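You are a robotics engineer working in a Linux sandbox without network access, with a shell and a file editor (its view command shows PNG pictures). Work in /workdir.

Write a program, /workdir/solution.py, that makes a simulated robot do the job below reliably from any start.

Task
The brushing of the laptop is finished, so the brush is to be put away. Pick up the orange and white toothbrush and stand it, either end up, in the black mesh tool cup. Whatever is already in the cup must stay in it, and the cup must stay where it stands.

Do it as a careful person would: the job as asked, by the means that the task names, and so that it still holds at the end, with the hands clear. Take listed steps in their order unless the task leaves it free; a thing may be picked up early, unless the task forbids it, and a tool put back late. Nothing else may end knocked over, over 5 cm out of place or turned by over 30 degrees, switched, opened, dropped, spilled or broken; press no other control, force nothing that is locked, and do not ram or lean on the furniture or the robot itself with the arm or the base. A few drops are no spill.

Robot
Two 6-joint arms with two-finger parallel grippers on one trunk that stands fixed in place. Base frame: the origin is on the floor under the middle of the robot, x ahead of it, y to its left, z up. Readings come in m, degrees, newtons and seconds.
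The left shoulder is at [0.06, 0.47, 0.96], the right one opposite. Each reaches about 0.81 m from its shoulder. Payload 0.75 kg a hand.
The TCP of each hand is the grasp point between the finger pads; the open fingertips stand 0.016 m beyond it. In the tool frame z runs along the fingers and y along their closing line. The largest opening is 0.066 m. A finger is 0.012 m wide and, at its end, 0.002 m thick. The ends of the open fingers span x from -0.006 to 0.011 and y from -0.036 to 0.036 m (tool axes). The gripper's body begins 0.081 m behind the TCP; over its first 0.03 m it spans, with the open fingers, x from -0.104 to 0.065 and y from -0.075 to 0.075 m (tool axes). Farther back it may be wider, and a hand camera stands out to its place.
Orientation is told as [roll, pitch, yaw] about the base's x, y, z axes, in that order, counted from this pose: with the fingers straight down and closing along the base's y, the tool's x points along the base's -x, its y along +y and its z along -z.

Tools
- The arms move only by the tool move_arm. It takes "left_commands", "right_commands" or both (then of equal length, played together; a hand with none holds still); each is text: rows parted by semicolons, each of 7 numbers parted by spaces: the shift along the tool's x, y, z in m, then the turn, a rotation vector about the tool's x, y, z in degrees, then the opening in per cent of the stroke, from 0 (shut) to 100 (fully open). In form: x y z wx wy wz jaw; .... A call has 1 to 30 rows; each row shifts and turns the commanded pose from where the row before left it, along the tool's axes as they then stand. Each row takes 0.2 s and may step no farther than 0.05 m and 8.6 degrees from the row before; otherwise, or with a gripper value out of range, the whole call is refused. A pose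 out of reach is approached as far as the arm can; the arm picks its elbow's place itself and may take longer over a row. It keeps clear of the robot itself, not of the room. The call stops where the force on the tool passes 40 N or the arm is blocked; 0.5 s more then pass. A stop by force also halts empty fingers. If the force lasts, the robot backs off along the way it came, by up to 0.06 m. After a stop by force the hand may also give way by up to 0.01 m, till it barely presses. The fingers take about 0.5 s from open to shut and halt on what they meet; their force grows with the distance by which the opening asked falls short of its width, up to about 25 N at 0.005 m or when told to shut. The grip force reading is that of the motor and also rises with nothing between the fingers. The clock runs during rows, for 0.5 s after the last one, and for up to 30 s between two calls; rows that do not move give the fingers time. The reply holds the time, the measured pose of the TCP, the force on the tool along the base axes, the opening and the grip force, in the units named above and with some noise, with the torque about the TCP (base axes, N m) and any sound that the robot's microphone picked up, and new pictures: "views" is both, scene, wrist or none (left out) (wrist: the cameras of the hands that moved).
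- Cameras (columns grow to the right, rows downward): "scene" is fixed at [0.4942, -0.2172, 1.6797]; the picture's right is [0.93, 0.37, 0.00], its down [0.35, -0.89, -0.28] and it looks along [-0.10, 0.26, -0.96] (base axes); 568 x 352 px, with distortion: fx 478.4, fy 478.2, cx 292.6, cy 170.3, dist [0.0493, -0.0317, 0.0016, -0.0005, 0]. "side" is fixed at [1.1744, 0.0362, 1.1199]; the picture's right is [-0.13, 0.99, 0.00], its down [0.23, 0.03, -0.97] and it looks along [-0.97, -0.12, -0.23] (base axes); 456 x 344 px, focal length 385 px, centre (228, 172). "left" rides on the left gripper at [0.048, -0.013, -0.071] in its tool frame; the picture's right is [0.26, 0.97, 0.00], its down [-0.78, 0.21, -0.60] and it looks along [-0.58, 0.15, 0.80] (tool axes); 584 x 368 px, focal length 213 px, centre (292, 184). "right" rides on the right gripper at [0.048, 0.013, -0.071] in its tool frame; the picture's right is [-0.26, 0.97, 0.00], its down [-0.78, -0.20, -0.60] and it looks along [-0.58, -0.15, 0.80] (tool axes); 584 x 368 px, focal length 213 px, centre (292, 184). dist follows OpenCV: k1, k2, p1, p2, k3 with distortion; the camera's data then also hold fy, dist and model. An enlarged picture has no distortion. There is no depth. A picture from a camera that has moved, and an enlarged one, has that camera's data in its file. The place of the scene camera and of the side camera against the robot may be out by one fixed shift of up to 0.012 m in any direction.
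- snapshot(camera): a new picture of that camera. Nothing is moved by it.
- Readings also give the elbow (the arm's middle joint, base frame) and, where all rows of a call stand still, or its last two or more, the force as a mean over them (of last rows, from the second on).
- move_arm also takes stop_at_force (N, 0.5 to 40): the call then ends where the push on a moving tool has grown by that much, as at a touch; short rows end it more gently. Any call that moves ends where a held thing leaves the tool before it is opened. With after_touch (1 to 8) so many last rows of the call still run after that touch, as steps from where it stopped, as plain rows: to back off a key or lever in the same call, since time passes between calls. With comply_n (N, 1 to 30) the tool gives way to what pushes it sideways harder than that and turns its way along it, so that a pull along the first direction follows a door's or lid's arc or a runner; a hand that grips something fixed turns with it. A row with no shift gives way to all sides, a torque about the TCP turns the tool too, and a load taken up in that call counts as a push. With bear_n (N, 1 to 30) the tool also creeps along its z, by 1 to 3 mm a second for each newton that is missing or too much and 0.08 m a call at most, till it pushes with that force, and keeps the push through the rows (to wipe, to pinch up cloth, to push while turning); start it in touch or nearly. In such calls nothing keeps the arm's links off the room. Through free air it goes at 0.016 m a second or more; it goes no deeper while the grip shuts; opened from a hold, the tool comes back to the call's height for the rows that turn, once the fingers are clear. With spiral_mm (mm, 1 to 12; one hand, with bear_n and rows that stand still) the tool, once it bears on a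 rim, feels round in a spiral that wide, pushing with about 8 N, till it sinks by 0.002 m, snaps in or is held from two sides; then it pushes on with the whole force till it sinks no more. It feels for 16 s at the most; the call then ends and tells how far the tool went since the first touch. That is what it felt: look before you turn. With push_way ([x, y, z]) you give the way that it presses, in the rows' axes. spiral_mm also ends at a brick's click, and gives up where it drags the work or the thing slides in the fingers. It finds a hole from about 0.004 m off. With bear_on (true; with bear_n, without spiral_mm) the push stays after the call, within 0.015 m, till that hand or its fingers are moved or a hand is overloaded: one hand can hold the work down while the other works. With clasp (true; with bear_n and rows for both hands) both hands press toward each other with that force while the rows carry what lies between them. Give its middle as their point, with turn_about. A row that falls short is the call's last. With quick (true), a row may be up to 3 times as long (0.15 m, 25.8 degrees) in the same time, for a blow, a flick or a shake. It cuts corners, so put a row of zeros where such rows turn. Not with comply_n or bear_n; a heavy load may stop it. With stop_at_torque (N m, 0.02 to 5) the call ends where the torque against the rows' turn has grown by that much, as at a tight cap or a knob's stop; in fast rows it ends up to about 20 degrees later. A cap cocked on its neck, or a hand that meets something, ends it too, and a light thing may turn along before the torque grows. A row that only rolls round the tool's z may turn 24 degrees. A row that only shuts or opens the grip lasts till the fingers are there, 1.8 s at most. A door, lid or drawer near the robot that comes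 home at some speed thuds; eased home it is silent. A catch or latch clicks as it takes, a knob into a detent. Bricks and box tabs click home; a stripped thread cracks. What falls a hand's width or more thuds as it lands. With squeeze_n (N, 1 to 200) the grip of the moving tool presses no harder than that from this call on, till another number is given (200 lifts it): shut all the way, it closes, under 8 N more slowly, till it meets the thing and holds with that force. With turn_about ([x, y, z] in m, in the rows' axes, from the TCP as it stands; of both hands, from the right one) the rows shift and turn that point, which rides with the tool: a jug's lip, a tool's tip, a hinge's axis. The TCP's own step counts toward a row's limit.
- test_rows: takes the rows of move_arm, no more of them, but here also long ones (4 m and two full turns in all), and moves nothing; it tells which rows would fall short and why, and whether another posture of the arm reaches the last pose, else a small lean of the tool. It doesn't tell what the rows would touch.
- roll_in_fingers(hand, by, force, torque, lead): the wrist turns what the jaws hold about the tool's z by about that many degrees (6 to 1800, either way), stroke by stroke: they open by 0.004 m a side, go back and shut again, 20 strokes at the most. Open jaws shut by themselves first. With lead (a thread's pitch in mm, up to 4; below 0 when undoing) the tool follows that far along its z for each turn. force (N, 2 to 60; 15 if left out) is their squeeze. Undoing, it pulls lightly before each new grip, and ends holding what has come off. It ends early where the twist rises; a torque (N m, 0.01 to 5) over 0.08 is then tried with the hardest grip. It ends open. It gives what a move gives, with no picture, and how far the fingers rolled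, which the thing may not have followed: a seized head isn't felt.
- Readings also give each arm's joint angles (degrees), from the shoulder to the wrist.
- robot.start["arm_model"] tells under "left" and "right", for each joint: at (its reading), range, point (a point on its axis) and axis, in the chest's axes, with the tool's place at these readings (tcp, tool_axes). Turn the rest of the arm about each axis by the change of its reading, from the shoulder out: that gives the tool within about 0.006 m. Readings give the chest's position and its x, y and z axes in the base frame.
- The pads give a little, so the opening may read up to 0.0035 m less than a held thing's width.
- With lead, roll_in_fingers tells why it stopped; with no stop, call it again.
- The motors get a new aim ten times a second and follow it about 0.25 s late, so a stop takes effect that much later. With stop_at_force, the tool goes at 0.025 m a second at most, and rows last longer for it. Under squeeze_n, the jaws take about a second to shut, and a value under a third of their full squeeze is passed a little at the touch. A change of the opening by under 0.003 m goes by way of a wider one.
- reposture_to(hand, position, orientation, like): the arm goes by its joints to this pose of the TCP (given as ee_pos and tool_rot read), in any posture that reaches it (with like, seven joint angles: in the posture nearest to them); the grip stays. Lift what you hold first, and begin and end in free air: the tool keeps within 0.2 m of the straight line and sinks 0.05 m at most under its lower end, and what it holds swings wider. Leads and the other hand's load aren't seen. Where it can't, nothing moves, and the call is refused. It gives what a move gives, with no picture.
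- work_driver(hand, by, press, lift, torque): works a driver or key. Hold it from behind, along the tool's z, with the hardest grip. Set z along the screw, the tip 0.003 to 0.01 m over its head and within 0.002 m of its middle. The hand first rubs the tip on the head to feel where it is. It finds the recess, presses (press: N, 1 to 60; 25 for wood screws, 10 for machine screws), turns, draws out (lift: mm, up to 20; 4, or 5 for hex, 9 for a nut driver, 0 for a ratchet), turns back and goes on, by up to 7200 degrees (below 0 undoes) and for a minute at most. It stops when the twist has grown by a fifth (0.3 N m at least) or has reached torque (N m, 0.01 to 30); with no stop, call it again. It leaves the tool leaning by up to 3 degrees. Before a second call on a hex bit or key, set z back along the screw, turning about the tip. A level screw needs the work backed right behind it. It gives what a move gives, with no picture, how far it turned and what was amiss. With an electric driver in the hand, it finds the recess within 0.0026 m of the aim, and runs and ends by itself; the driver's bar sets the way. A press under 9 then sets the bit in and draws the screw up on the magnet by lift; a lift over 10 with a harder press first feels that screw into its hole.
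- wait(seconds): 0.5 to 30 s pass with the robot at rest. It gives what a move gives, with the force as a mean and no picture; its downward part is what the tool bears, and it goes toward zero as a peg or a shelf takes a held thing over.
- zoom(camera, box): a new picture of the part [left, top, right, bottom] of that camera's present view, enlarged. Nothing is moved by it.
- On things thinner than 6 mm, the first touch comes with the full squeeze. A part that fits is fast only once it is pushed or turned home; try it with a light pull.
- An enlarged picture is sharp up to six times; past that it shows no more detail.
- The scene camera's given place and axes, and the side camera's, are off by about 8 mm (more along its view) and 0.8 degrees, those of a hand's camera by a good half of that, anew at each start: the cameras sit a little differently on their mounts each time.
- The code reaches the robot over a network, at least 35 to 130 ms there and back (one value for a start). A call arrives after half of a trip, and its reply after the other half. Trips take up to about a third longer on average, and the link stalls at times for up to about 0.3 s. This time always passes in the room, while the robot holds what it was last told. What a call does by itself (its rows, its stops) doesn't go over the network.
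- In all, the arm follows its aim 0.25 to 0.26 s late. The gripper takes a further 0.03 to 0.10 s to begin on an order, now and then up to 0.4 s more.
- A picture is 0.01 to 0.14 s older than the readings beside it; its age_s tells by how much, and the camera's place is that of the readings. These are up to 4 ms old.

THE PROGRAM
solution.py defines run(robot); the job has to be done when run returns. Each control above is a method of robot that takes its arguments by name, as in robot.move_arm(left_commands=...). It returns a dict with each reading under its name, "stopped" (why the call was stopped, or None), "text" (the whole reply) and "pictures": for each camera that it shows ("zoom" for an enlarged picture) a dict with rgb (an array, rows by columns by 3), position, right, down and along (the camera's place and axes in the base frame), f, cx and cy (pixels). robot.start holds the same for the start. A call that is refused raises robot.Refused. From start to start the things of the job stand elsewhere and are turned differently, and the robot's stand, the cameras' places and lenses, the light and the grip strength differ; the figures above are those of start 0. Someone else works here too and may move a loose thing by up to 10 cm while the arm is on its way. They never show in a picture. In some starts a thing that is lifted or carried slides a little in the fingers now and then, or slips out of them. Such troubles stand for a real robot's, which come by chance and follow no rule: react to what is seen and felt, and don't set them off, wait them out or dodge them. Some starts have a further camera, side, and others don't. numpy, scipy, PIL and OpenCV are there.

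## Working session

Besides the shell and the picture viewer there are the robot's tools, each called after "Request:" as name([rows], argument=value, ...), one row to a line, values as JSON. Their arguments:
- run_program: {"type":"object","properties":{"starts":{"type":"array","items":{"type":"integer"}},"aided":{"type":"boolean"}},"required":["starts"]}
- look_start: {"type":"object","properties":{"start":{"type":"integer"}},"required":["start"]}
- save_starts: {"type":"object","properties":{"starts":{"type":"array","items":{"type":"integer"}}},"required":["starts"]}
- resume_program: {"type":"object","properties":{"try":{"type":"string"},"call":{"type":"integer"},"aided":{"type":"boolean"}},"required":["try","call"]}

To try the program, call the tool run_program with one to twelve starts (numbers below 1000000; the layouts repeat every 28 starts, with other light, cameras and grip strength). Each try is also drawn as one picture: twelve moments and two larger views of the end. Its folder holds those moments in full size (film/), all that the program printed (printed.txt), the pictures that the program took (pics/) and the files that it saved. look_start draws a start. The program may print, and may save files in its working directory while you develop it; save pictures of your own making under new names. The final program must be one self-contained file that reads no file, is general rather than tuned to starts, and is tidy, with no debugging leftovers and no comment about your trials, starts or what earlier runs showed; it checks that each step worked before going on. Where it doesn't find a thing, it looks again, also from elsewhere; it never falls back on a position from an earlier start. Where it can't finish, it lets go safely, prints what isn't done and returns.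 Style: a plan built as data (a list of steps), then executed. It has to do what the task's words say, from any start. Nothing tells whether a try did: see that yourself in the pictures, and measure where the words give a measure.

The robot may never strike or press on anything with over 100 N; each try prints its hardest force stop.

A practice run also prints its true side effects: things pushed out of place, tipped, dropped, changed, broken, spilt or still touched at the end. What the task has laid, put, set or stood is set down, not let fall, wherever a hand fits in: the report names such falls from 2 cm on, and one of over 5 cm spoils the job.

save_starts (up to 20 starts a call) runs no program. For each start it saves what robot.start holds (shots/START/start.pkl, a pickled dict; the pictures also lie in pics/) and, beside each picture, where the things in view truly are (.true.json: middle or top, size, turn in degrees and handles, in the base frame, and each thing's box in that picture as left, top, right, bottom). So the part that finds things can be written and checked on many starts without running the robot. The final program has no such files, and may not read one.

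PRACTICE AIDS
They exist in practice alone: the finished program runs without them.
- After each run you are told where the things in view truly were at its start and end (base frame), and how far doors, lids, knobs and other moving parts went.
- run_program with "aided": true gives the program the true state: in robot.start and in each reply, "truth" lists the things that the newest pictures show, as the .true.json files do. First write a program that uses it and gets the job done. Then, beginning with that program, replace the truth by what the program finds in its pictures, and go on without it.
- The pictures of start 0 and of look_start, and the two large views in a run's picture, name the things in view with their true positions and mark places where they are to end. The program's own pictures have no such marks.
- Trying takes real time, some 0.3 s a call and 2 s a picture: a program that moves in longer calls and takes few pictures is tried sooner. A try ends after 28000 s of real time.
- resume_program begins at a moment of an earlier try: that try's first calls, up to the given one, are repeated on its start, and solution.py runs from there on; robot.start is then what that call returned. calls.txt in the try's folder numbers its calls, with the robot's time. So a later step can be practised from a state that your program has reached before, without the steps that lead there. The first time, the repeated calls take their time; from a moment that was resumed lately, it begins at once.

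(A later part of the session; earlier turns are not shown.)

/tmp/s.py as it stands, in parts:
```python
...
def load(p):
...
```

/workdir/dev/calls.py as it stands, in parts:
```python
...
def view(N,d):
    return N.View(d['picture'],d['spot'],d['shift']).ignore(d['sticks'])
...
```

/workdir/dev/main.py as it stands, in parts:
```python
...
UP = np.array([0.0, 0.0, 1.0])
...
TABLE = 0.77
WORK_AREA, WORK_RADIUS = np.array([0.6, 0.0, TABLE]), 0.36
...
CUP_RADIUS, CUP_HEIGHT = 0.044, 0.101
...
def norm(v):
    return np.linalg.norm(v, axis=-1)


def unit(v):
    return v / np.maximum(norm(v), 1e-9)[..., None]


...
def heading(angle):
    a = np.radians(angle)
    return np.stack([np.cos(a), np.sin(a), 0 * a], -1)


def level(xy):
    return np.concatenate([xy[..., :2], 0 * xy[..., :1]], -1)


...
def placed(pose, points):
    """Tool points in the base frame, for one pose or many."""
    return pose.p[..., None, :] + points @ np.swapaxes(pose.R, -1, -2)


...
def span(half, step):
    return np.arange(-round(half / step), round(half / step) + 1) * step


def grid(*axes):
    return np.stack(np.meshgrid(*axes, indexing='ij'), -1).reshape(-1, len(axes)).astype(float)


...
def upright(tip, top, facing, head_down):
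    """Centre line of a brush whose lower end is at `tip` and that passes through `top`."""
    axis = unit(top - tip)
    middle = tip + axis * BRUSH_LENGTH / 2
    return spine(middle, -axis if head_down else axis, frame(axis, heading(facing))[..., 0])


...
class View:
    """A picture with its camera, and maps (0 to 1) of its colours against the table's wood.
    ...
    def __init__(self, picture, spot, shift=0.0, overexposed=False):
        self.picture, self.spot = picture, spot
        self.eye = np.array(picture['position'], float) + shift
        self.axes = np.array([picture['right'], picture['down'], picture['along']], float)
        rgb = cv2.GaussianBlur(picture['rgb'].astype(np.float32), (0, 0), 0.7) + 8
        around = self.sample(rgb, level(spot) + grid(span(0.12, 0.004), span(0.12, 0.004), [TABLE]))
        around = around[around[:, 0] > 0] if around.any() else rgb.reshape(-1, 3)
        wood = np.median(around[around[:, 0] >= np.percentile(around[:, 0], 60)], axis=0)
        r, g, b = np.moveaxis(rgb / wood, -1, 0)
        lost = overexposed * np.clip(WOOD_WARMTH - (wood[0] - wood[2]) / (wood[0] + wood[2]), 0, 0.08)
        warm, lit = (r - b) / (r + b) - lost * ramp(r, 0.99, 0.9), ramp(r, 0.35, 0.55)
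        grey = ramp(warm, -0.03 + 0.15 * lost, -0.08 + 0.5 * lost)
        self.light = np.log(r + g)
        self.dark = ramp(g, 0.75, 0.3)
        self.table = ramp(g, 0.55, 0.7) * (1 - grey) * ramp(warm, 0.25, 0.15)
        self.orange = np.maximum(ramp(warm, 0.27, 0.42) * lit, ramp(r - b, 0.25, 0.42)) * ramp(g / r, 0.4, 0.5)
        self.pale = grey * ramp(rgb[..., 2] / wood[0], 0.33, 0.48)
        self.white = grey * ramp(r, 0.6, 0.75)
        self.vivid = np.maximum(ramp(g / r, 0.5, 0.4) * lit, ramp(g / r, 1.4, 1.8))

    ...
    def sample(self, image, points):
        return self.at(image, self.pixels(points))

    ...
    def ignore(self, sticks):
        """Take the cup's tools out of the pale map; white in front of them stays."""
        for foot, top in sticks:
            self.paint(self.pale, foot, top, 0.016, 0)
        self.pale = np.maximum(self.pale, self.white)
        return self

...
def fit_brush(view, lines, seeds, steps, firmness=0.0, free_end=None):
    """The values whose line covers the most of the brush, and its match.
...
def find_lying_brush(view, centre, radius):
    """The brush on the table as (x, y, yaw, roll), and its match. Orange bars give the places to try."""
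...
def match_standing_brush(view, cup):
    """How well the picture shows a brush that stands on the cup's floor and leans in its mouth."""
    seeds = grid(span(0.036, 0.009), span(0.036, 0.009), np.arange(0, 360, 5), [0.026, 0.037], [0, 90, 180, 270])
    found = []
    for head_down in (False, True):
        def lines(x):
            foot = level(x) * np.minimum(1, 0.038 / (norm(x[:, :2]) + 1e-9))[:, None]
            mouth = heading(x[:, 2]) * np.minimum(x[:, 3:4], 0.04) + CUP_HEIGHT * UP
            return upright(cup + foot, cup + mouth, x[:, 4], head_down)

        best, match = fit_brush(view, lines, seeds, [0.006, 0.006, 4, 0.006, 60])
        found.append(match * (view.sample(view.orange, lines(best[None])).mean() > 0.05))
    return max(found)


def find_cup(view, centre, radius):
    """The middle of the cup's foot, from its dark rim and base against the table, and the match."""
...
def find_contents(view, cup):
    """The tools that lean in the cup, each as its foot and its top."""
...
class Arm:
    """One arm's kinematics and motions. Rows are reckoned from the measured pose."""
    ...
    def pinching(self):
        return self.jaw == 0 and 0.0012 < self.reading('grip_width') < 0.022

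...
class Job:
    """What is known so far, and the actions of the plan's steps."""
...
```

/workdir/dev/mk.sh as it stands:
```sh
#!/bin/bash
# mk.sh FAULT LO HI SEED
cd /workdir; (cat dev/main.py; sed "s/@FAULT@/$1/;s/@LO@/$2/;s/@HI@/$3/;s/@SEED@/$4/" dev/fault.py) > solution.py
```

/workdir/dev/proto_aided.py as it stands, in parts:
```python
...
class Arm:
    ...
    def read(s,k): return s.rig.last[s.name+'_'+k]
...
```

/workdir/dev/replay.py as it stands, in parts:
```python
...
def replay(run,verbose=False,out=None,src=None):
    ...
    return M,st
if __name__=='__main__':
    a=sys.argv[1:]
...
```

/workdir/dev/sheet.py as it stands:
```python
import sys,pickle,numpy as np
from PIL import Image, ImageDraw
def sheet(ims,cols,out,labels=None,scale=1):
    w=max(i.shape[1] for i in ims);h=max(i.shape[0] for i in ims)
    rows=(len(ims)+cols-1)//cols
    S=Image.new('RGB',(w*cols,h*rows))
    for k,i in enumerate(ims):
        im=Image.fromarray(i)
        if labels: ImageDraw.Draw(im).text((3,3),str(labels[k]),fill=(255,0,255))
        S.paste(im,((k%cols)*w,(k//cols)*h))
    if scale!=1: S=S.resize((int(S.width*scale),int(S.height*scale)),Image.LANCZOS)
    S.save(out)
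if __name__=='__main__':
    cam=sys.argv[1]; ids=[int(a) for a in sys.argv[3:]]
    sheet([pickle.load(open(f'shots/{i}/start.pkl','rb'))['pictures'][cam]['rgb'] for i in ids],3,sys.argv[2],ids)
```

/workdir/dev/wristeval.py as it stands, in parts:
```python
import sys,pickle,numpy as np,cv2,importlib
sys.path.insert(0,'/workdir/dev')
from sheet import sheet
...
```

View /tmp/b.png

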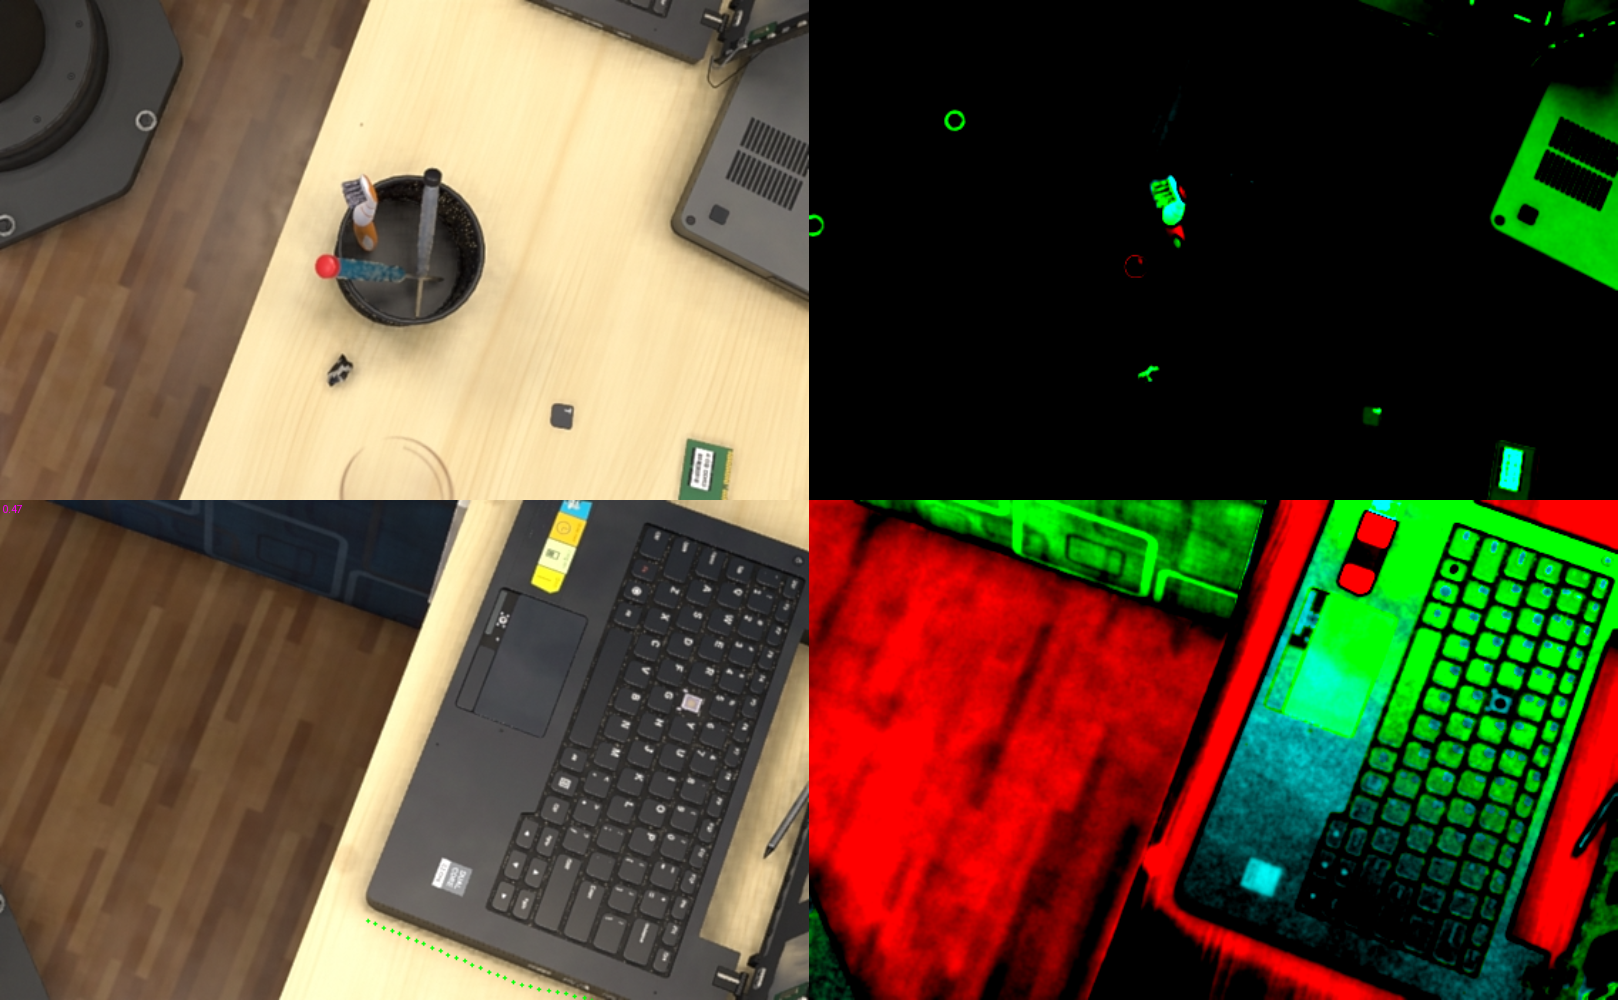

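```bash
cd /workdir; cat > dev/standset.py <<'E'
"""zooms of the cup without (first) and with (last) the brush, from all logs"""
import sys,pickle,glob,numpy as np
sys.path.insert(0,'/workdir/dev')
import main as M
out=[]
for f in sorted(glob.glob('/workdir/runs/*/log.pkl')):
    run=f.split('/')[-2]
    if run<'009' or run=='009_start36': continue
    s,L=pickle.load(open(f,'rb'))
    Z=[r['pictures']['zoom'] for n,k,r in L if n=='zoom']
    sc=next(r['pictures']['scene'] for n,k,r in L if n=='snapshot')
    cup,_=M.find_cup(M.View(sc,M.WORK_AREA),M.WORK_AREA,M.WORK_RADIUS)
    v=M.View(Z[0],cup); cup,m=M.find_cup(v,cup,0.045); sticks=M.find_contents(v,cup)
    last=Z[-1] if run!='014_start0' else L[88][2]['pictures']['zoom']
    out.append(dict(run=run,cup=cup,sticks=sticks,neg=Z[0],pos=last))
pickle.dump(out,open('/workdir/dev/stand.pkl','wb')); print(len(out))
E
python3 dev/standset.py
cat > /tmp/t.py <<'E'
import sys,pickle,numpy as np
sys.path.insert(0,'/workdir/dev')
from main import *
def parts(view,cup):
    seeds = grid(span(0.036, 0.009), span(0.036, 0.009), np.arange(0, 360, 5), [0.026, 0.037], [0, 90, 180, 270])
    found=[]
    for head_down in (False, True):
        def lines(x):
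            foot = level(x) * np.minimum(1, 0.038 / (norm(x[:, :2]) + 1e-9))[:, None]
            mouth = heading(x[:, 2]) * np.minimum(x[:, 3:4], 0.04) + CUP_HEIGHT * UP
            return upright(cup + foot, cup + mouth, x[:, 4], head_down)
        best, match = fit_brush(view, lines, seeds, [0.006, 0.006, 4, 0.006, 60])
        L=lines(best[None]); o=view.sample(view.orange,L); w=view.sample(np.maximum(view.white,view.orange),L)
        found.append((match,o.mean(),o.max(),w.mean()))
    return max(found)
for d in pickle.load(open('/workdir/dev/stand.pkl','rb')):
    r=[parts(View(d[k],d['cup']).ignore(d['sticks']),d['cup']) for k in ('neg','pos')]
    print(d['run'][2:].ljust(12),' | '.join(' '.join('%.2f'%x for x in p) for p in r))
E
python3 /tmp/t.py
```

```text
39
9_start32    0.00 0.00 0.00 0.00 | 0.67 0.78 1.00 0.81
9_start33    0.00 0.00 0.00 0.00 | 0.63 0.27 1.00 0.51
9_start43    0.00 0.00 0.00 0.00 | 0.64 0.67 1.00 0.69
9_start55    0.00 0.00 0.00 0.00 | 0.74 0.33 1.00 0.68
9_start62    0.00 0.00 0.00 0.00 | 0.75 0.60 1.00 0.71
9_start67    0.00 0.00 0.00 0.00 | 0.61 0.58 1.00 0.66
9_start73    0.00 0.00 0.00 0.00 | 0.66 0.70 1.00 0.77
0_start14    0.00 0.00 0.00 0.00 | 0.62 0.51 1.00 0.67
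0_start15    0.00 0.00 0.00 0.00 | 0.75 0.83 1.00 0.93
0_start16    0.00 0.00 0.00 0.00 | 0.57 0.42 1.00 0.47
0_start17    0.00 0.00 0.00 0.00 | 0.76 0.59 1.00 0.60
0_start18    0.00 0.00 0.00 0.00 | 0.62 0.47 1.00 0.57
0_start36    0.00 0.00 0.00 0.00 | 0.64 0.00 0.00 0.00
1_start15    0.00 0.00 0.00 0.00 | 0.66 0.65 1.00 0.67
1_start19    0.01 0.00 0.00 0.00 | 0.77 0.58 1.00 0.59
1_start20    0.00 0.00 0.00 0.00 | 0.71 0.33 1.00 0.71
1_start36    0.00 0.00 0.00 0.00 | 0.63 0.62 1.00 0.63
2_start1001  0.00 0.00 0.00 0.00 | 0.67 0.57 1.00 0.60
2_start2022  0.00 0.00 0.00 0.00 | 0.57 0.40 1.00 0.55
2_start3047  0.00 0.00 0.00 0.00 | 0.56 0.36 1.00 0.47
2_start4108  0.00 0.00 0.00 0.00 | 0.71 0.34 1.00 0.59
2_start5133  0.00 0.00 0.00 0.00 | 0.58 0.33 1.00 0.53
2_start6194  0.00 0.00 0.00 0.00 | 0.59 0.54 1.00 0.56
2_start7219  0.00 0.00 0.00 0.00 | 0.61 0.60 1.00 0.76
2_start8240  0.04 0.00 0.00 0.09 | 0.60 0.82 1.00 0.83
3_start21    0.00 0.00 0.00 0.00 | 0.67 0.67 1.00 0.68
3_start22    0.00 0.00 0.00 0.00 | 0.83 0.41 1.00 0.94
3_start23    0.00 0.00 0.00 0.00 | 0.80 0.61 1.00 0.64
3_start24    0.00 0.00 0.00 0.00 | 0.70 0.18 1.00 0.60
3_start25    0.00 0.00 0.00 0.00 | 0.74 0.59 1.00 0.61
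3_start26    0.00 0.00 0.00 0.00 | 0.59 0.31 1.00 0.57
3_start27    0.00 0.00 0.00 0.00 | 0.76 0.35 1.00 0.65
3_start39    0.23 0.00 0.00 0.00 | 0.76 0.60 1.00 0.61
4_start0     0.00 0.00 0.00 0.00 | 0.83 0.00 0.00 0.59
4_start12    0.00 0.00 0.00 0.00 | 0.67 0.97 1.00 0.97
4_start22    0.00 0.00 0.00 0.00 | 0.72 0.36 1.00 0.78
4_start3     0.00 0.00 0.00 0.00 | 0.76 0.32 1.00 0.61
4_start6     0.00 0.00 0.00 0.00 | 0.70 0.89 1.00 0.92
4_start9     0.00 0.00 0.00 0.00 | 0.62 0.43 1.00 0.61
```

```bash
cd /workdir; python3 - <<'E'
s=open('dev/main.py').read()
def rep(a,b):
    global s
    assert s.count(a)==1,(a,s.count(a))
    s=s.replace(a,b)
rep("""        wood = np.median(around[around[:, 0] >= np.percentile(around[:, 0], 60)], axis=0)
""","""        usual, brightest = np.percentile(around[:, 0], [60, 96])
        wood = np.median(around[around[:, 0] >= max(usual, 0.85 * brightest)], axis=0)
""")
rep("""        found.append(match * (view.sample(view.orange, lines(best[None])).mean() > 0.05))
""","""        bright = view.sample(np.maximum(view.orange, view.white), lines(best[None])).mean()
        found.append(match * (bright > 0.25))
""")
open('dev/main.py','w').write(s)
E
cat > /tmp/t.py <<'E'
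import sys,pickle,numpy as np,glob
sys.path.insert(0,'/workdir/dev')
from main import *
R=np.array([[match_standing_brush(View(d[k],d['cup']).ignore(d['sticks']),d['cup']) for k in ('neg','pos')] for d in pickle.load(open('/workdir/dev/stand.pkl','rb'))])
print('neg max',R[:,0].max(),'pos lowest',np.sort(R[:,1])[:3].round(2))
# phantoms: every scene picture / zoom of 014_start0 after the brush went in
s,L=pickle.load(open('/workdir/runs/014_start0/log.pkl','rb'))
out=[]
for n,k,r in L[90:105]:
    if n=='zoom':
        p=r['pictures']['zoom']; e=np.array(p['position']); a=np.array(p['along'])+np.array(p['right'])*(284-p['cx'])/p['f']+np.array(p['down'])*(176-p['cy'])/p['f']
        spot=e+a*(TABLE-e[2])/a[2]
        out.append(round(find_lying_brush(View(p,spot),spot,0.15)[1],2))
print(out)
E
python3 /tmp/t.py; python3 dev/wristeval.py
```

```text
neg max -0.0 pos lowest [0.56 0.57 0.57]
[np.float64(0.15), np.float64(0.0), np.float64(0.17), np.float64(0.0), np.float64(0.0), np.float64(0.0), np.float64(0.13), np.float64(0.15), np.float64(0.16), np.float64(0.0), np.float64(0.0), np.float64(0.13), np.float64(0.0), np.float64(0.14)]
match pct [0.19 0.49 0.58 0.66 0.71]
shift vs logged (good ones) mm [0.  0.2 7.6]
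```

```bash
cd /workdir; cat > dev/sceneeval.py <<'E'
import sys,pickle,numpy as np,glob,json
sys.path.insert(0,'/workdir/dev')
from main import *
R=[]
for f in sorted(glob.glob('/workdir/shots/*/start.pkl')):
    p=pickle.load(open(f,'rb'))['pictures']['scene']
    T=json.load(open(glob.glob(f[:-9]+'pics/*scene.true.json')[0])); T=T if isinstance(T,list) else T.get('things',T)
    g=lambda n:next((np.array(t['centre']) for t in T if t['name']==n),None)
    v=View(p,WORK_AREA); b,mb=find_lying_brush(v,WORK_AREA,WORK_RADIUS); c,mc=find_cup(v,WORK_AREA,WORK_RADIUS)
    tb,tc=g('orange toothbrush'),g('mesh tool cup')
    if tb is None or tc is None: continue
    R.append((int(f.split('/')[-2]),mb,norm(b[:2]-tb[:2])*1000,mc,norm(c[:2]-tc[:2])*1000))
R=np.array(R); print(len(R),'min',R.min(0)[1:].round(2),'max',R.max(0)[1:].round(2)); print(R[(R[:,1]<.35)|(R[:,2]>40)|(R[:,3]<.4)|(R[:,4]>40)].round(2))
E
python3 dev/sceneeval.py; dev/mk.sh drop 30 62 1
```

```text
40 min [0.29 2.78 0.81 3.54] max [ 0.8  86.85  1.12 27.57]
[[11.    0.42 86.85  0.94 13.87]
 [ 8.    0.29 14.92  0.83 12.85]]
```

Request:
run_program(starts=[22,27,7,10,13], aided=true)

```text
start 22: the program ran to its end; ended at 254 s after 225 calls; force stops 0; side effects: toothbrush on the floor; picture: runs/015_start22/film.png
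truly, at the start (base frame, m): orange toothbrush middle [0.598, -0.023, 0.777], turned 172.0 degrees; mesh tool cup middle [0.58, -0.13, 0.82], turned -90.0 degrees; teal precision screwdriver middle [0.574, -0.146, 0.84], turned -98.0 degrees; grey precision screwdriver middle [0.59, -0.123, 0.83], turned -143.0 degrees; wad of old tape middle [0.569, -0.211, 0.775]; right click key middle [0.541, 0.227, 0.787], slid to -0.0 (shut 0.0, open 0.001); wad of old tape middle [0.55, -0.48, 0.775]
truly, at the end (base frame, m): orange toothbrush middle [0.341, 0.061, 0.007], turned 29.0 degrees; mesh tool cup middle [0.58, -0.13, 0.82], turned -90.0 degrees; teal precision screwdriver middle [0.574, -0.146, 0.84], turned -98.0 degrees; right click key middle [0.541, 0.227, 0.787], slid to -0.0 (shut 0.0, open 0.001); touchpad middle [0.568, 0.246, 0.787], slid to -0.0 (shut 0.0, open 0.001); wad of old tape middle [0.55, -0.48, 0.775]; wad of old tape middle [0.569, -0.211, 0.775]; grey precision screwdriver middle [0.59, -0.123, 0.83], turned -143.0 degrees; home key middle [0.612, 0.314, 0.787], slid to -0.0 (shut 0.0, open 0.001); fn key middle [0.612, 0.329, 0.787], slid to -0.0 (shut 0.0, open 0.001); left alt key middle [0.611, 0.297, 0.787], slid to -0.0 (shut 0.0, open 0.001); left ctrl key middle [0.612, 0.348, 0.787], slid to -0.0 (shut 0.0, open 0.001); space key middle [0.61, 0.248, 0.787], slid to -0.0 (shut 0.0, open 0.001)
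truly, parts that move: right click key slides from 0 (shut) to 1 (open) mm: -0 at the start, -0 to -0 on the way, -0 at the end; touchpad slides from 0 (shut) to 1 (open) mm: -0 at the start, -0 to -0 on the way, -0 at the end; home key slides from 0 (shut) to 1 (open) mm: -0 at the start, -0 to -0 on the way, -0 at the end; fn key slides from 0 (shut) to 1 (open) mm: -0 at the start, -0 to -0 on the way, -0 at the end; left alt key slides from 0 (shut) to 1 (open) mm: -0 at the start, -0 to -0 on the way, -0 at the end; left ctrl key slides from 0 (shut) to 1 (open) mm: -0 at the start, -0 to -0 on the way, -0 at the end; row of bristles turns from -55 (shut) to 55 (open) degrees: -0 at the start, -0 to -0 on the way, -0 at the end; row of bristles turns from -55 (shut) to 55 (open) degrees: -0 at the start, -0 to -0 on the way, -0 at the end
FAULT drop at row 44 call 27
Could not turn the brush upright: the brush has left the fingers.
Could not find the cup and the brush: the brush is not to be seen.
Could not find the cup and the brush: the brush is not to be seen.
Could not find the cup and the brush: the brush is not to be seen.
Could not find the cup and the brush: the brush is not to be seen.
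Could not find the cup and the brush: the brush is not to be seen.
Could not find the cup and the brush: the brush is not to be seen.
Could not find the cup and the brush: the brush is not to be seen.
Not done: the toothbrush was not seen to stand in the cup.

start 27: the program ran to its end; ended at 60 s after 41 calls; force stops 0; side effects: none; picture: runs/015_start27/film.png
truly, at the start (base frame, m): orange toothbrush middle [0.589, 0.04, 0.779], turned 177.0 degrees; mesh tool cup middle [0.58, -0.13, 0.82], turned -90.0 degrees; teal precision screwdriver middle [0.574, -0.146, 0.84], turned -98.0 degrees; grey precision screwdriver middle [0.59, -0.123, 0.83], turned -143.0 degrees; right click key middle [0.54, 0.227, 0.787], slid to -0.0 (shut 0.0, open 0.001); touchpad middle [0.568, 0.246, 0.787], slid to -0.0 (shut 0.0, open 0.001); wad of old tape middle [0.569, -0.211, 0.775]; down arrow key middle [0.598, 0.126, 0.787], slid to -0.0 (shut 0.0, open 0.001); left arrow key middle [0.598, 0.146, 0.787], slid to -0.0 (shut 0.0, open 0.001); right arrow key middle [0.597, 0.106, 0.787], slid to -0.0 (shut 0.0, open 0.001); right ctrl key middle [0.608, 0.165, 0.787], slid to -0.0 (shut 0.0, open 0.001); up arrow key middle [0.61, 0.125, 0.787], slid to -0.0 (shut 0.0, open 0.001); page up key middle [0.61, 0.146, 0.787], slid to -0.0 (shut 0.0, open 0.001); page down key middle [0.609, 0.105, 0.787], slid to -0.0 (shut 0.0, open 0.001); menu key middle [0.609, 0.183, 0.787], slid to -0.0 (shut 0.0, open 0.001); right alt key middle [0.609, 0.199, 0.787], slid to -0.0 (shut 0.0, open 0.001)
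truly, at the end (base frame, m): orange toothbrush middle [0.562, -0.129, 0.851], turned -174.0 degrees; mesh tool cup middle [0.58, -0.13, 0.82], turned -90.0 degrees; row of bristles middle [0.513, -0.134, 0.927], turned to 0.0 degrees (shut -55.0, open 55.0); row of bristles middle [0.515, -0.134, 0.925], turned to 0.0 degrees (shut -55.0, open 55.0); row of bristles middle [0.516, -0.133, 0.922], turned to 0.0 degrees (shut -55.0, open 55.0); row of bristles middle [0.518, -0.133, 0.92], turned to 0.0 degrees (shut -55.0, open 55.0); row of bristles middle [0.52, -0.133, 0.917], turned to 0.0 degrees (shut -55.0, open 55.0); row of bristles middle [0.521, -0.133, 0.915], turned to 0.0 degrees (shut -55.0, open 55.0); row of bristles middle [0.523, -0.133, 0.912], turned to 0.0 degrees (shut -55.0, open 55.0); row of bristles middle [0.525, -0.133, 0.91], turned to 0.0 degrees (shut -55.0, open 55.0); row of bristles middle [0.527, -0.132, 0.908], turned to 0.0 degrees (shut -55.0, open 55.0); teal precision screwdriver middle [0.577, -0.145, 0.838], turned -100.0 degrees; right click key middle [0.54, 0.227, 0.787], slid to -0.0 (shut 0.0, open 0.001); touchpad middle [0.568, 0.246, 0.787], slid to -0.0 (shut 0.0, open 0.001); wad of old tape middle [0.55, -0.48, 0.775]; wad of old tape middle [0.569, -0.211, 0.775]
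truly, parts that move: right click key slides from 0 (shut) to 1 (open) mm: -0 at the start, -0 to -0 on the way, -0 at the end; touchpad slides from 0 (shut) to 1 (open) mm: -0 at the start, -0 to -0 on the way, -0 at the end; down arrow key slides from 0 (shut) to 1 (open) mm: -0 at the start, -0 to -0 on the way, -0 at the end; left arrow key slides from 0 (shut) to 1 (open) mm: -0 at the start, -0 to -0 on the way, -0 at the end; right arrow key slides from 0 (shut) to 1 (open) mm: -0 at the start, -0 to -0 on the way, -0 at the end; right ctrl key slides from 0 (shut) to 1 (open) mm: -0 at the start, -0 to -0 on the way, -0 at the end; up arrow key slides from 0 (shut) to 1 (open) mm: -0 at the start, -0 to -0 on the way, -0 at the end; page up key slides from 0 (shut) to 1 (open) mm: -0 at the start, -0 to -0 on the way, -0 at the end
FAULT drop at row 58 call 35
Could not aim its tip: the brush has left the fingers.
The toothbrush stands in the cup.

start 7: the program ran to its end; ended at 49 s after 33 calls; force stops 0; side effects: none; picture: runs/015_start7/film.png
truly, at the start (base frame, m): orange toothbrush middle [0.551, -0.018, 0.777], turned -13.0 degrees; mesh tool cup middle [0.53, -0.13, 0.82], turned -90.0 degrees; teal precision screwdriver middle [0.524, -0.146, 0.84], turned -98.0 degrees; grey precision screwdriver middle [0.54, -0.123, 0.83], turned -143.0 degrees; right click key middle [0.49, 0.227, 0.787], slid to -0.0 (shut 0.0, open 0.001); down arrow key middle [0.548, 0.126, 0.787], slid to -0.0 (shut 0.0, open 0.001); right arrow key middle [0.547, 0.106, 0.787], slid to -0.0 (shut 0.0, open 0.001); left arrow key middle [0.548, 0.146, 0.787], slid to -0.0 (shut 0.0, open 0.001); touchpad middle [0.518, 0.246, 0.787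], slid to -0.0 (shut 0.0, open 0.001); wad of old tape middle [0.519, -0.211, 0.775]; up arrow key middle [0.56, 0.125, 0.787], slid to -0.0 (shut 0.0, open 0.001); page down key middle [0.559, 0.105, 0.787], slid to -0.0 (shut 0.0, open 0.001); page up key middle [0.56, 0.146, 0.787], slid to -0.0 (shut 0.0, open 0.001); right ctrl key middle [0.558, 0.165, 0.787], slid to -0.0 (shut 0.0, open 0.001); menu key middle [0.559, 0.183, 0.787], slid to -0.0 (shut 0.0, open 0.001); right alt key middle [0.559, 0.199, 0.787], slid to -0.0 (shut 0.0, open 0.001)
truly, at the end (base frame, m): orange toothbrush middle [0.507, -0.132, 0.853], turned 34.0 degrees; mesh tool cup middle [0.53, -0.13, 0.82], turned -89.0 degrees; teal precision screwdriver middle [0.525, -0.145, 0.839], turned -97.0 degrees; right click key middle [0.49, 0.227, 0.787], slid to -0.0 (shut 0.0, open 0.001); touchpad middle [0.518, 0.246, 0.787], slid to -0.0 (shut 0.0, open 0.001); fn key middle [0.562, 0.329, 0.787], slid to -0.0 (shut 0.0, open 0.001); home key middle [0.562, 0.314, 0.787], slid to -0.0 (shut 0.0, open 0.001); left ctrl key middle [0.562, 0.348, 0.787], slid to -0.0 (shut 0.0, open 0.001); left alt key middle [0.561, 0.297, 0.787], slid to -0.0 (shut 0.0, open 0.001); wad of old tape middle [0.5, -0.48, 0.775]; wad of old tape middle [0.519, -0.211, 0.775]; space key middle [0.56, 0.248, 0.787], slid to -0.0 (shut 0.0, open 0.001); grey precision screwdriver middle [0.541, -0.122, 0.831], turned -142.0 degrees; letter z key middle [0.579, 0.319, 0.787], slid to -0.0 (shut 0.0, open 0.001); left shift key middle [0.58, 0.343, 0.787], slid to -0.0 (shut 0.0, open 0.001); letter x key middle [0.579, 0.3, 0.787], slid to -0.0 (shut 0.0, open 0.001)
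truly, parts that move: right click key slides from 0 (shut) to 1 (open) mm: -0 at the start, -0 to -0 on the way, -0 at the end; down arrow key slides from 0 (shut) to 1 (open) mm: -0 at the start, -0 to -0 on the way, -0 at the end; right arrow key slides from 0 (shut) to 1 (open) mm: -0 at the start, -0 to -0 on the way, -0 at the end; left arrow key slides from 0 (shut) to 1 (open) mm: -0 at the start, -0 to -0 on the way, -0 at the end; touchpad slides from 0 (shut) to 1 (open) mm: -0 at the start, -0 to -0 on the way, -0 at the end; up arrow key slides from 0 (shut) to 1 (open) mm: -0 at the start, -0 to -0 on the way, -0 at the end; page down key slides from 0 (shut) to 1 (open) mm: -0 at the start, -0 to -0 on the way, -0 at the end; page up key slides from 0 (shut) to 1 (open) mm: -0 at the start, -0 to -0 on the way, -0 at the end
FAULT drop at row 43 call 28
Could not turn the brush upright: the brush has left the fingers.
The toothbrush stands in the cup.

start 10: the program ran to its end; ended at 43 s after 32 calls; force stops 0; side effects: none; picture: runs/015_start10/film.png
truly, at the start (base frame, m): orange toothbrush middle [0.589, 0.089, 0.779], turned 179.0 degrees; mesh tool cup middle [0.58, -0.08, 0.82], turned -90.0 degrees; teal precision screwdriver middle [0.574, -0.096, 0.84], turned -98.0 degrees; right click key middle [0.54, 0.277, 0.787], slid to -0.0 (shut 0.0, open 0.001); right arrow key middle [0.597, 0.156, 0.787], slid to -0.0 (shut 0.0, open 0.001); down arrow key middle [0.598, 0.176, 0.787], slid to -0.0 (shut 0.0, open 0.001); left arrow key middle [0.598, 0.196, 0.787], slid to -0.0 (shut 0.0, open 0.001); touchpad middle [0.568, 0.296, 0.787], slid to -0.0 (shut 0.0, open 0.001); page down key middle [0.609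, 0.155, 0.787], slid to -0.0 (shut 0.0, open 0.001); up arrow key middle [0.61, 0.175, 0.787], slid to -0.0 (shut 0.0, open 0.001); page up key middle [0.61, 0.196, 0.787], slid to -0.0 (shut 0.0, open 0.001); right ctrl key middle [0.608, 0.215, 0.787], slid to -0.0 (shut 0.0, open 0.001); grey precision screwdriver middle [0.59, -0.073, 0.83], turned -143.0 degrees; menu key middle [0.609, 0.233, 0.787], slid to -0.0 (shut 0.0, open 0.001); right shift key middle [0.625, 0.169, 0.787], slid to -0.0 (shut 0.0, open 0.001); slash key middle [0.626, 0.203, 0.787], slid to -0.0 (shut 0.0, open 0.001)
truly, at the end (base frame, m): orange toothbrush middle [0.573, -0.062, 0.85], turned 103.0 degrees; mesh tool cup middle [0.58, -0.08, 0.82], turned -90.0 degrees; right click key middle [0.54, 0.277, 0.787], slid to -0.0 (shut 0.0, open 0.001); touchpad middle [0.568, 0.296, 0.787], slid to -0.0 (shut 0.0, open 0.001); teal precision screwdriver middle [0.575, -0.095, 0.839], turned -98.0 degrees; wad of old tape middle [0.55, -0.43, 0.775]; ink pad middle [0.445, -0.58, 0.76], turned -90.0 degrees; space key middle [0.61, 0.298, 0.787], slid to -0.0 (shut 0.0, open 0.001); left alt key middle [0.611, 0.347, 0.787], slid to -0.0 (shut 0.0, open 0.001); home key middle [0.612, 0.364, 0.787], slid to -0.0 (shut 0.0, open 0.001); fn key middle [0.612, 0.379, 0.787], slid to -0.0 (shut 0.0, open 0.001); right alt key middle [0.609, 0.249, 0.787], slid to -0.0 (shut 0.0, open 0.001)
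truly, parts that move: right click key slides from 0 (shut) to 1 (open) mm: -0 at the start, -0 to -0 on the way, -0 at the end; right arrow key slides from 0 (shut) to 1 (open) mm: -0 at the start, -0 to -0 on the way, -0 at the end; down arrow key slides from 0 (shut) to 1 (open) mm: -0 at the start, -0 to -0 on the way, -0 at the end; left arrow key slides from 0 (shut) to 1 (open) mm: -0 at the start, -0 to -0 on the way, -0 at the end; touchpad slides from 0 (shut) to 1 (open) mm: -0 at the start, -0 to -0 on the way, -0 at the end; page down key slides from 0 (shut) to 1 (open) mm: -0 at the start, -0 to -0 on the way, -0 at the end; up arrow key slides from 0 (shut) to 1 (open) mm: -0 at the start, -0 to -0 on the way, -0 at the end; page up key slides from 0 (shut) to 1 (open) mm: -0 at the start, -0 to -0 on the way, -0 at the end
FAULT drop at row 38 call 27
Could not turn the brush upright: the brush has left the fingers.
The toothbrush stands in the cup.

start 13: the program ran to its end; ended at 51 s after 39 calls; force stops 0; side effects: none; picture: runs/015_start13/film.png
truly, at the start (base frame, m): orange toothbrush middle [0.521, -0.032, 0.777], turned 5.0 degrees; mesh tool cup middle [0.53, -0.13, 0.82], turned -90.0 degrees; teal precision screwdriver middle [0.524, -0.146, 0.84], turned -98.0 degrees; grey precision screwdriver middle [0.54, -0.123, 0.83], turned -143.0 degrees; right arrow key middle [0.547, 0.106, 0.787], slid to -0.0 (shut 0.0, open 0.001); right click key middle [0.49, 0.227, 0.787], slid to -0.0 (shut 0.0, open 0.001); down arrow key middle [0.548, 0.126, 0.787], slid to -0.0 (shut 0.0, open 0.001); page down key middle [0.559, 0.105, 0.787], slid to -0.0 (shut 0.0, open 0.001); left arrow key middle [0.548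, 0.146, 0.787], slid to -0.0 (shut 0.0, open 0.001); up arrow key middle [0.56, 0.125, 0.787], slid to -0.0 (shut 0.0, open 0.001); wad of old tape middle [0.519, -0.211, 0.775]; page up key middle [0.56, 0.146, 0.787], slid to -0.0 (shut 0.0, open 0.001); right ctrl key middle [0.558, 0.165, 0.787], slid to -0.0 (shut 0.0, open 0.001); right shift key middle [0.575, 0.119, 0.787], slid to -0.0 (shut 0.0, open 0.001); touchpad middle [0.518, 0.246, 0.787], slid to -0.0 (shut 0.0, open 0.001); slash key middle [0.576, 0.153, 0.787], slid to -0.0 (shut 0.0, open 0.001)
truly, at the end (base frame, m): orange toothbrush middle [0.539, -0.145, 0.853], turned 120.0 degrees; mesh tool cup middle [0.53, -0.13, 0.82], turned -90.0 degrees; teal precision screwdriver middle [0.524, -0.146, 0.839], turned -98.0 degrees; right click key middle [0.49, 0.227, 0.787], slid to -0.0 (shut 0.0, open 0.001); touchpad middle [0.518, 0.246, 0.787], slid to -0.0 (shut 0.0, open 0.001); wad of old tape middle [0.5, -0.48, 0.775]; wad of old tape middle [0.519, -0.211, 0.775]; grey precision screwdriver middle [0.541, -0.123, 0.83], turned -142.0 degrees; space key middle [0.56, 0.248, 0.787], slid to -0.0 (shut 0.0, open 0.001); left shift key middle [0.58, 0.343, 0.787], slid to -0.0 (shut 0.0, open 0.001); caps lock key middle [0.597, 0.347, 0.787], slid to -0.0 (shut 0.0, open 0.001); open laptop middle [0.58, 0.227, 0.779], turned -91.0 degrees; right ctrl key middle [0.558, 0.165, 0.787], slid to -0.0 (shut 0.0, open 0.001); left arrow key middle [0.548, 0.146, 0.787], slid to -0.0 (shut 0.0, open 0.001); comma key middle [0.576, 0.19, 0.787], slid to -0.0 (shut 0.0, open 0.001); page up key middle [0.56, 0.146, 0.787], slid to -0.0 (shut 0.0, open 0.001)
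truly, parts that move: right arrow key slides from 0 (shut) to 1 (open) mm: -0 at the start, -0 to -0 on the way, -0 at the end; right click key slides from 0 (shut) to 1 (open) mm: -0 at the start, -0 to -0 on the way, -0 at the end; down arrow key slides from 0 (shut) to 1 (open) mm: -0 at the start, -0 to -0 on the way, -0 at the end; page down key slides from 0 (shut) to 1 (open) mm: -0 at the start, -0 to -0 on the way, -0 at the end; left arrow key slides from 0 (shut) to 1 (open) mm: -0 at the start, -0 to -0 on the way, -0 at the end; up arrow key slides from 0 (shut) to 1 (open) mm: -0 at the start, -0 to -0 on the way, -0 at the end; page up key slides from 0 (shut) to 1 (open) mm: -0 at the start, -0 to -0 on the way, -0 at the end; right ctrl key slides from 0 (shut) to 1 (open) mm: -0 at the start, -0 to -0 on the way, -0 at the end
FAULT drop at row 43 call 34
Could not aim its tip: the brush has left the fingers.
The toothbrush stands in the cup.
```

```bash
cd /workdir; cat > dev/carrypath.py <<'E'
"""believed path of the brush during the carry"""
import sys,io,contextlib,pickle,numpy as np
sys.path.insert(0,'/workdir/dev')
import replay
orig=replay.load
class Stop(BaseException): pass
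res={}
def load(p):
    m=orig(p); f=m.Arm.follow; tr=m.Job.travel
    def travel(job,arm,goal):
        if arm.pinching():
            res['job']=job; res['arm']=arm; res['goal']=goal; res['m']=m
            def lead(path): res['path']=path; raise Stop
            arm.lead=lead
        return tr(job,arm,goal)
    m.Job.travel=travel
    return m
replay.load=load
def get(run):
    try:
        with contextlib.redirect_stdout(io.StringIO()): replay.replay(run)
    except Stop: pass
    return dict(res)
if __name__=='__main__':
  for run in sys.argv[1:]:
    r=get(run); m,job,path=r['m'],r['job'],r['path']
    d=m.unit(job.tip-m.PINCH); mid=job.tip-0.095*d
    P=m.placed(path,np.array([mid,job.tip]))+job.room.shift; edge=job.room.cup[0]-0.08
    print(run[5:].ljust(14),'rows',len(P),'mid height max %.3f end %.3f'%(P[:,0,2].max()-.77,P[-1,0,2]-.77),'mid from edge min %.3f end %.3f'%(P[:,0,0].min()-edge,P[-1,0,0]-edge),'y range',(P[:,0,1].min()-job.room.cup[1]).round(2),(P[:,0,1].max()-job.room.cup[1]).round(2))
E
python3 dev/carrypath.py runs/013_* runs/012_*; python3 dev/replay.py runs/015_start22 -v | sed -n '/lift it/,/clear/p' | cut -c1-200 | head -5
```

```text
013_start21    rows 32 mid height max 0.300 end 0.252 mid from edge min 0.029 end 0.032 y range 0.01 0.11
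013_start22    rows 35 mid height max 0.298 end 0.248 mid from edge min 0.023 end 0.023 y range 0.01 0.11
013_start23    rows 31 mid height max 0.252 end 0.252 mid from edge min 0.032 end 0.032 y range 0.01 0.11
013_start24    rows 35 mid height max 0.342 end 0.252 mid from edge min 0.023 end 0.032 y range 0.0 0.13
013_start25    rows 18 mid height max 0.252 end 0.252 mid from edge min 0.031 end 0.031 y range 0.01 0.11
013_start26    rows 24 mid height max 0.254 end 0.254 mid from edge min 0.042 end 0.042 y range 0.02 0.12
013_start27    rows 32 mid height max 0.252 end 0.252 mid from edge min 0.031 end 0.031 y range 0.01 0.18
013_start39    rows 33 mid height max 0.305 end 0.256 mid from edge min 0.033 end 0.040 y range 0.01 0.1
012_start1001  rows 20 mid height max 0.256 end 0.256 mid from edge min 0.041 end 0.041 y range 0.01 0.11
012_start2022  rows 24 mid height max 0.259 end 0.259 mid from edge min 0.051 end 0.051 y range 0.01 0.12
012_start3047  rows 22 mid height max 0.309 end 0.259 mid from edge min 0.049 end 0.049 y range 0.01 0.11
012_start4108  rows 36 mid height max 0.342 end 0.256 mid from edge min 0.025 end 0.040 y range 0.01 0.13
012_start5133  rows 35 mid height max 0.305 end 0.256 mid from edge min 0.039 end 0.040 y range 0.01 0.11
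012_start6194  rows 21 mid height max 0.259 end 0.259 mid from edge min 0.050 end 0.050 y range 0.01 0.12
012_start7219  rows 26 mid height max 0.251 end 0.251 mid from edge min 0.030 end 0.030 y range 0.02 0.11
012_start8240  rows 35 mid height max 0.305 end 0.255 mid from edge min 0.037 end 0.039 y range 0.01 0.13
 25 lift it   l n=17 [544. -12. 968.] F [-1  1 -9] w 0.005 B ([0.595, -0.024, 0.956], 171.0, 87, 0.947) C ([0.58, -0.13], 0)  
 27 turn the  l n=30 [ 501. -103. 1097.] F [-2  6 -7] w 0.0 B ([0.34, 0.062, 0.007], 29.0, 156, -0.01) C ([0.58, -0.13], 0) the held thing has left the tool [('heard', 'thud, thud')]
Could not turn the brush upright: the brush has left the fingers.
 28 clear the l n=30 [ 278.  330. 1081.] F [ 8 -7  5] w 0.0 B ([0.341, 0.061, 0.007], 29.0, 152, -0.01) C ([0.58, -0.13], 0)  
```

```bash
cd /workdir; dev/mk.sh slide 10 50 2
```

```text
(no output)
```

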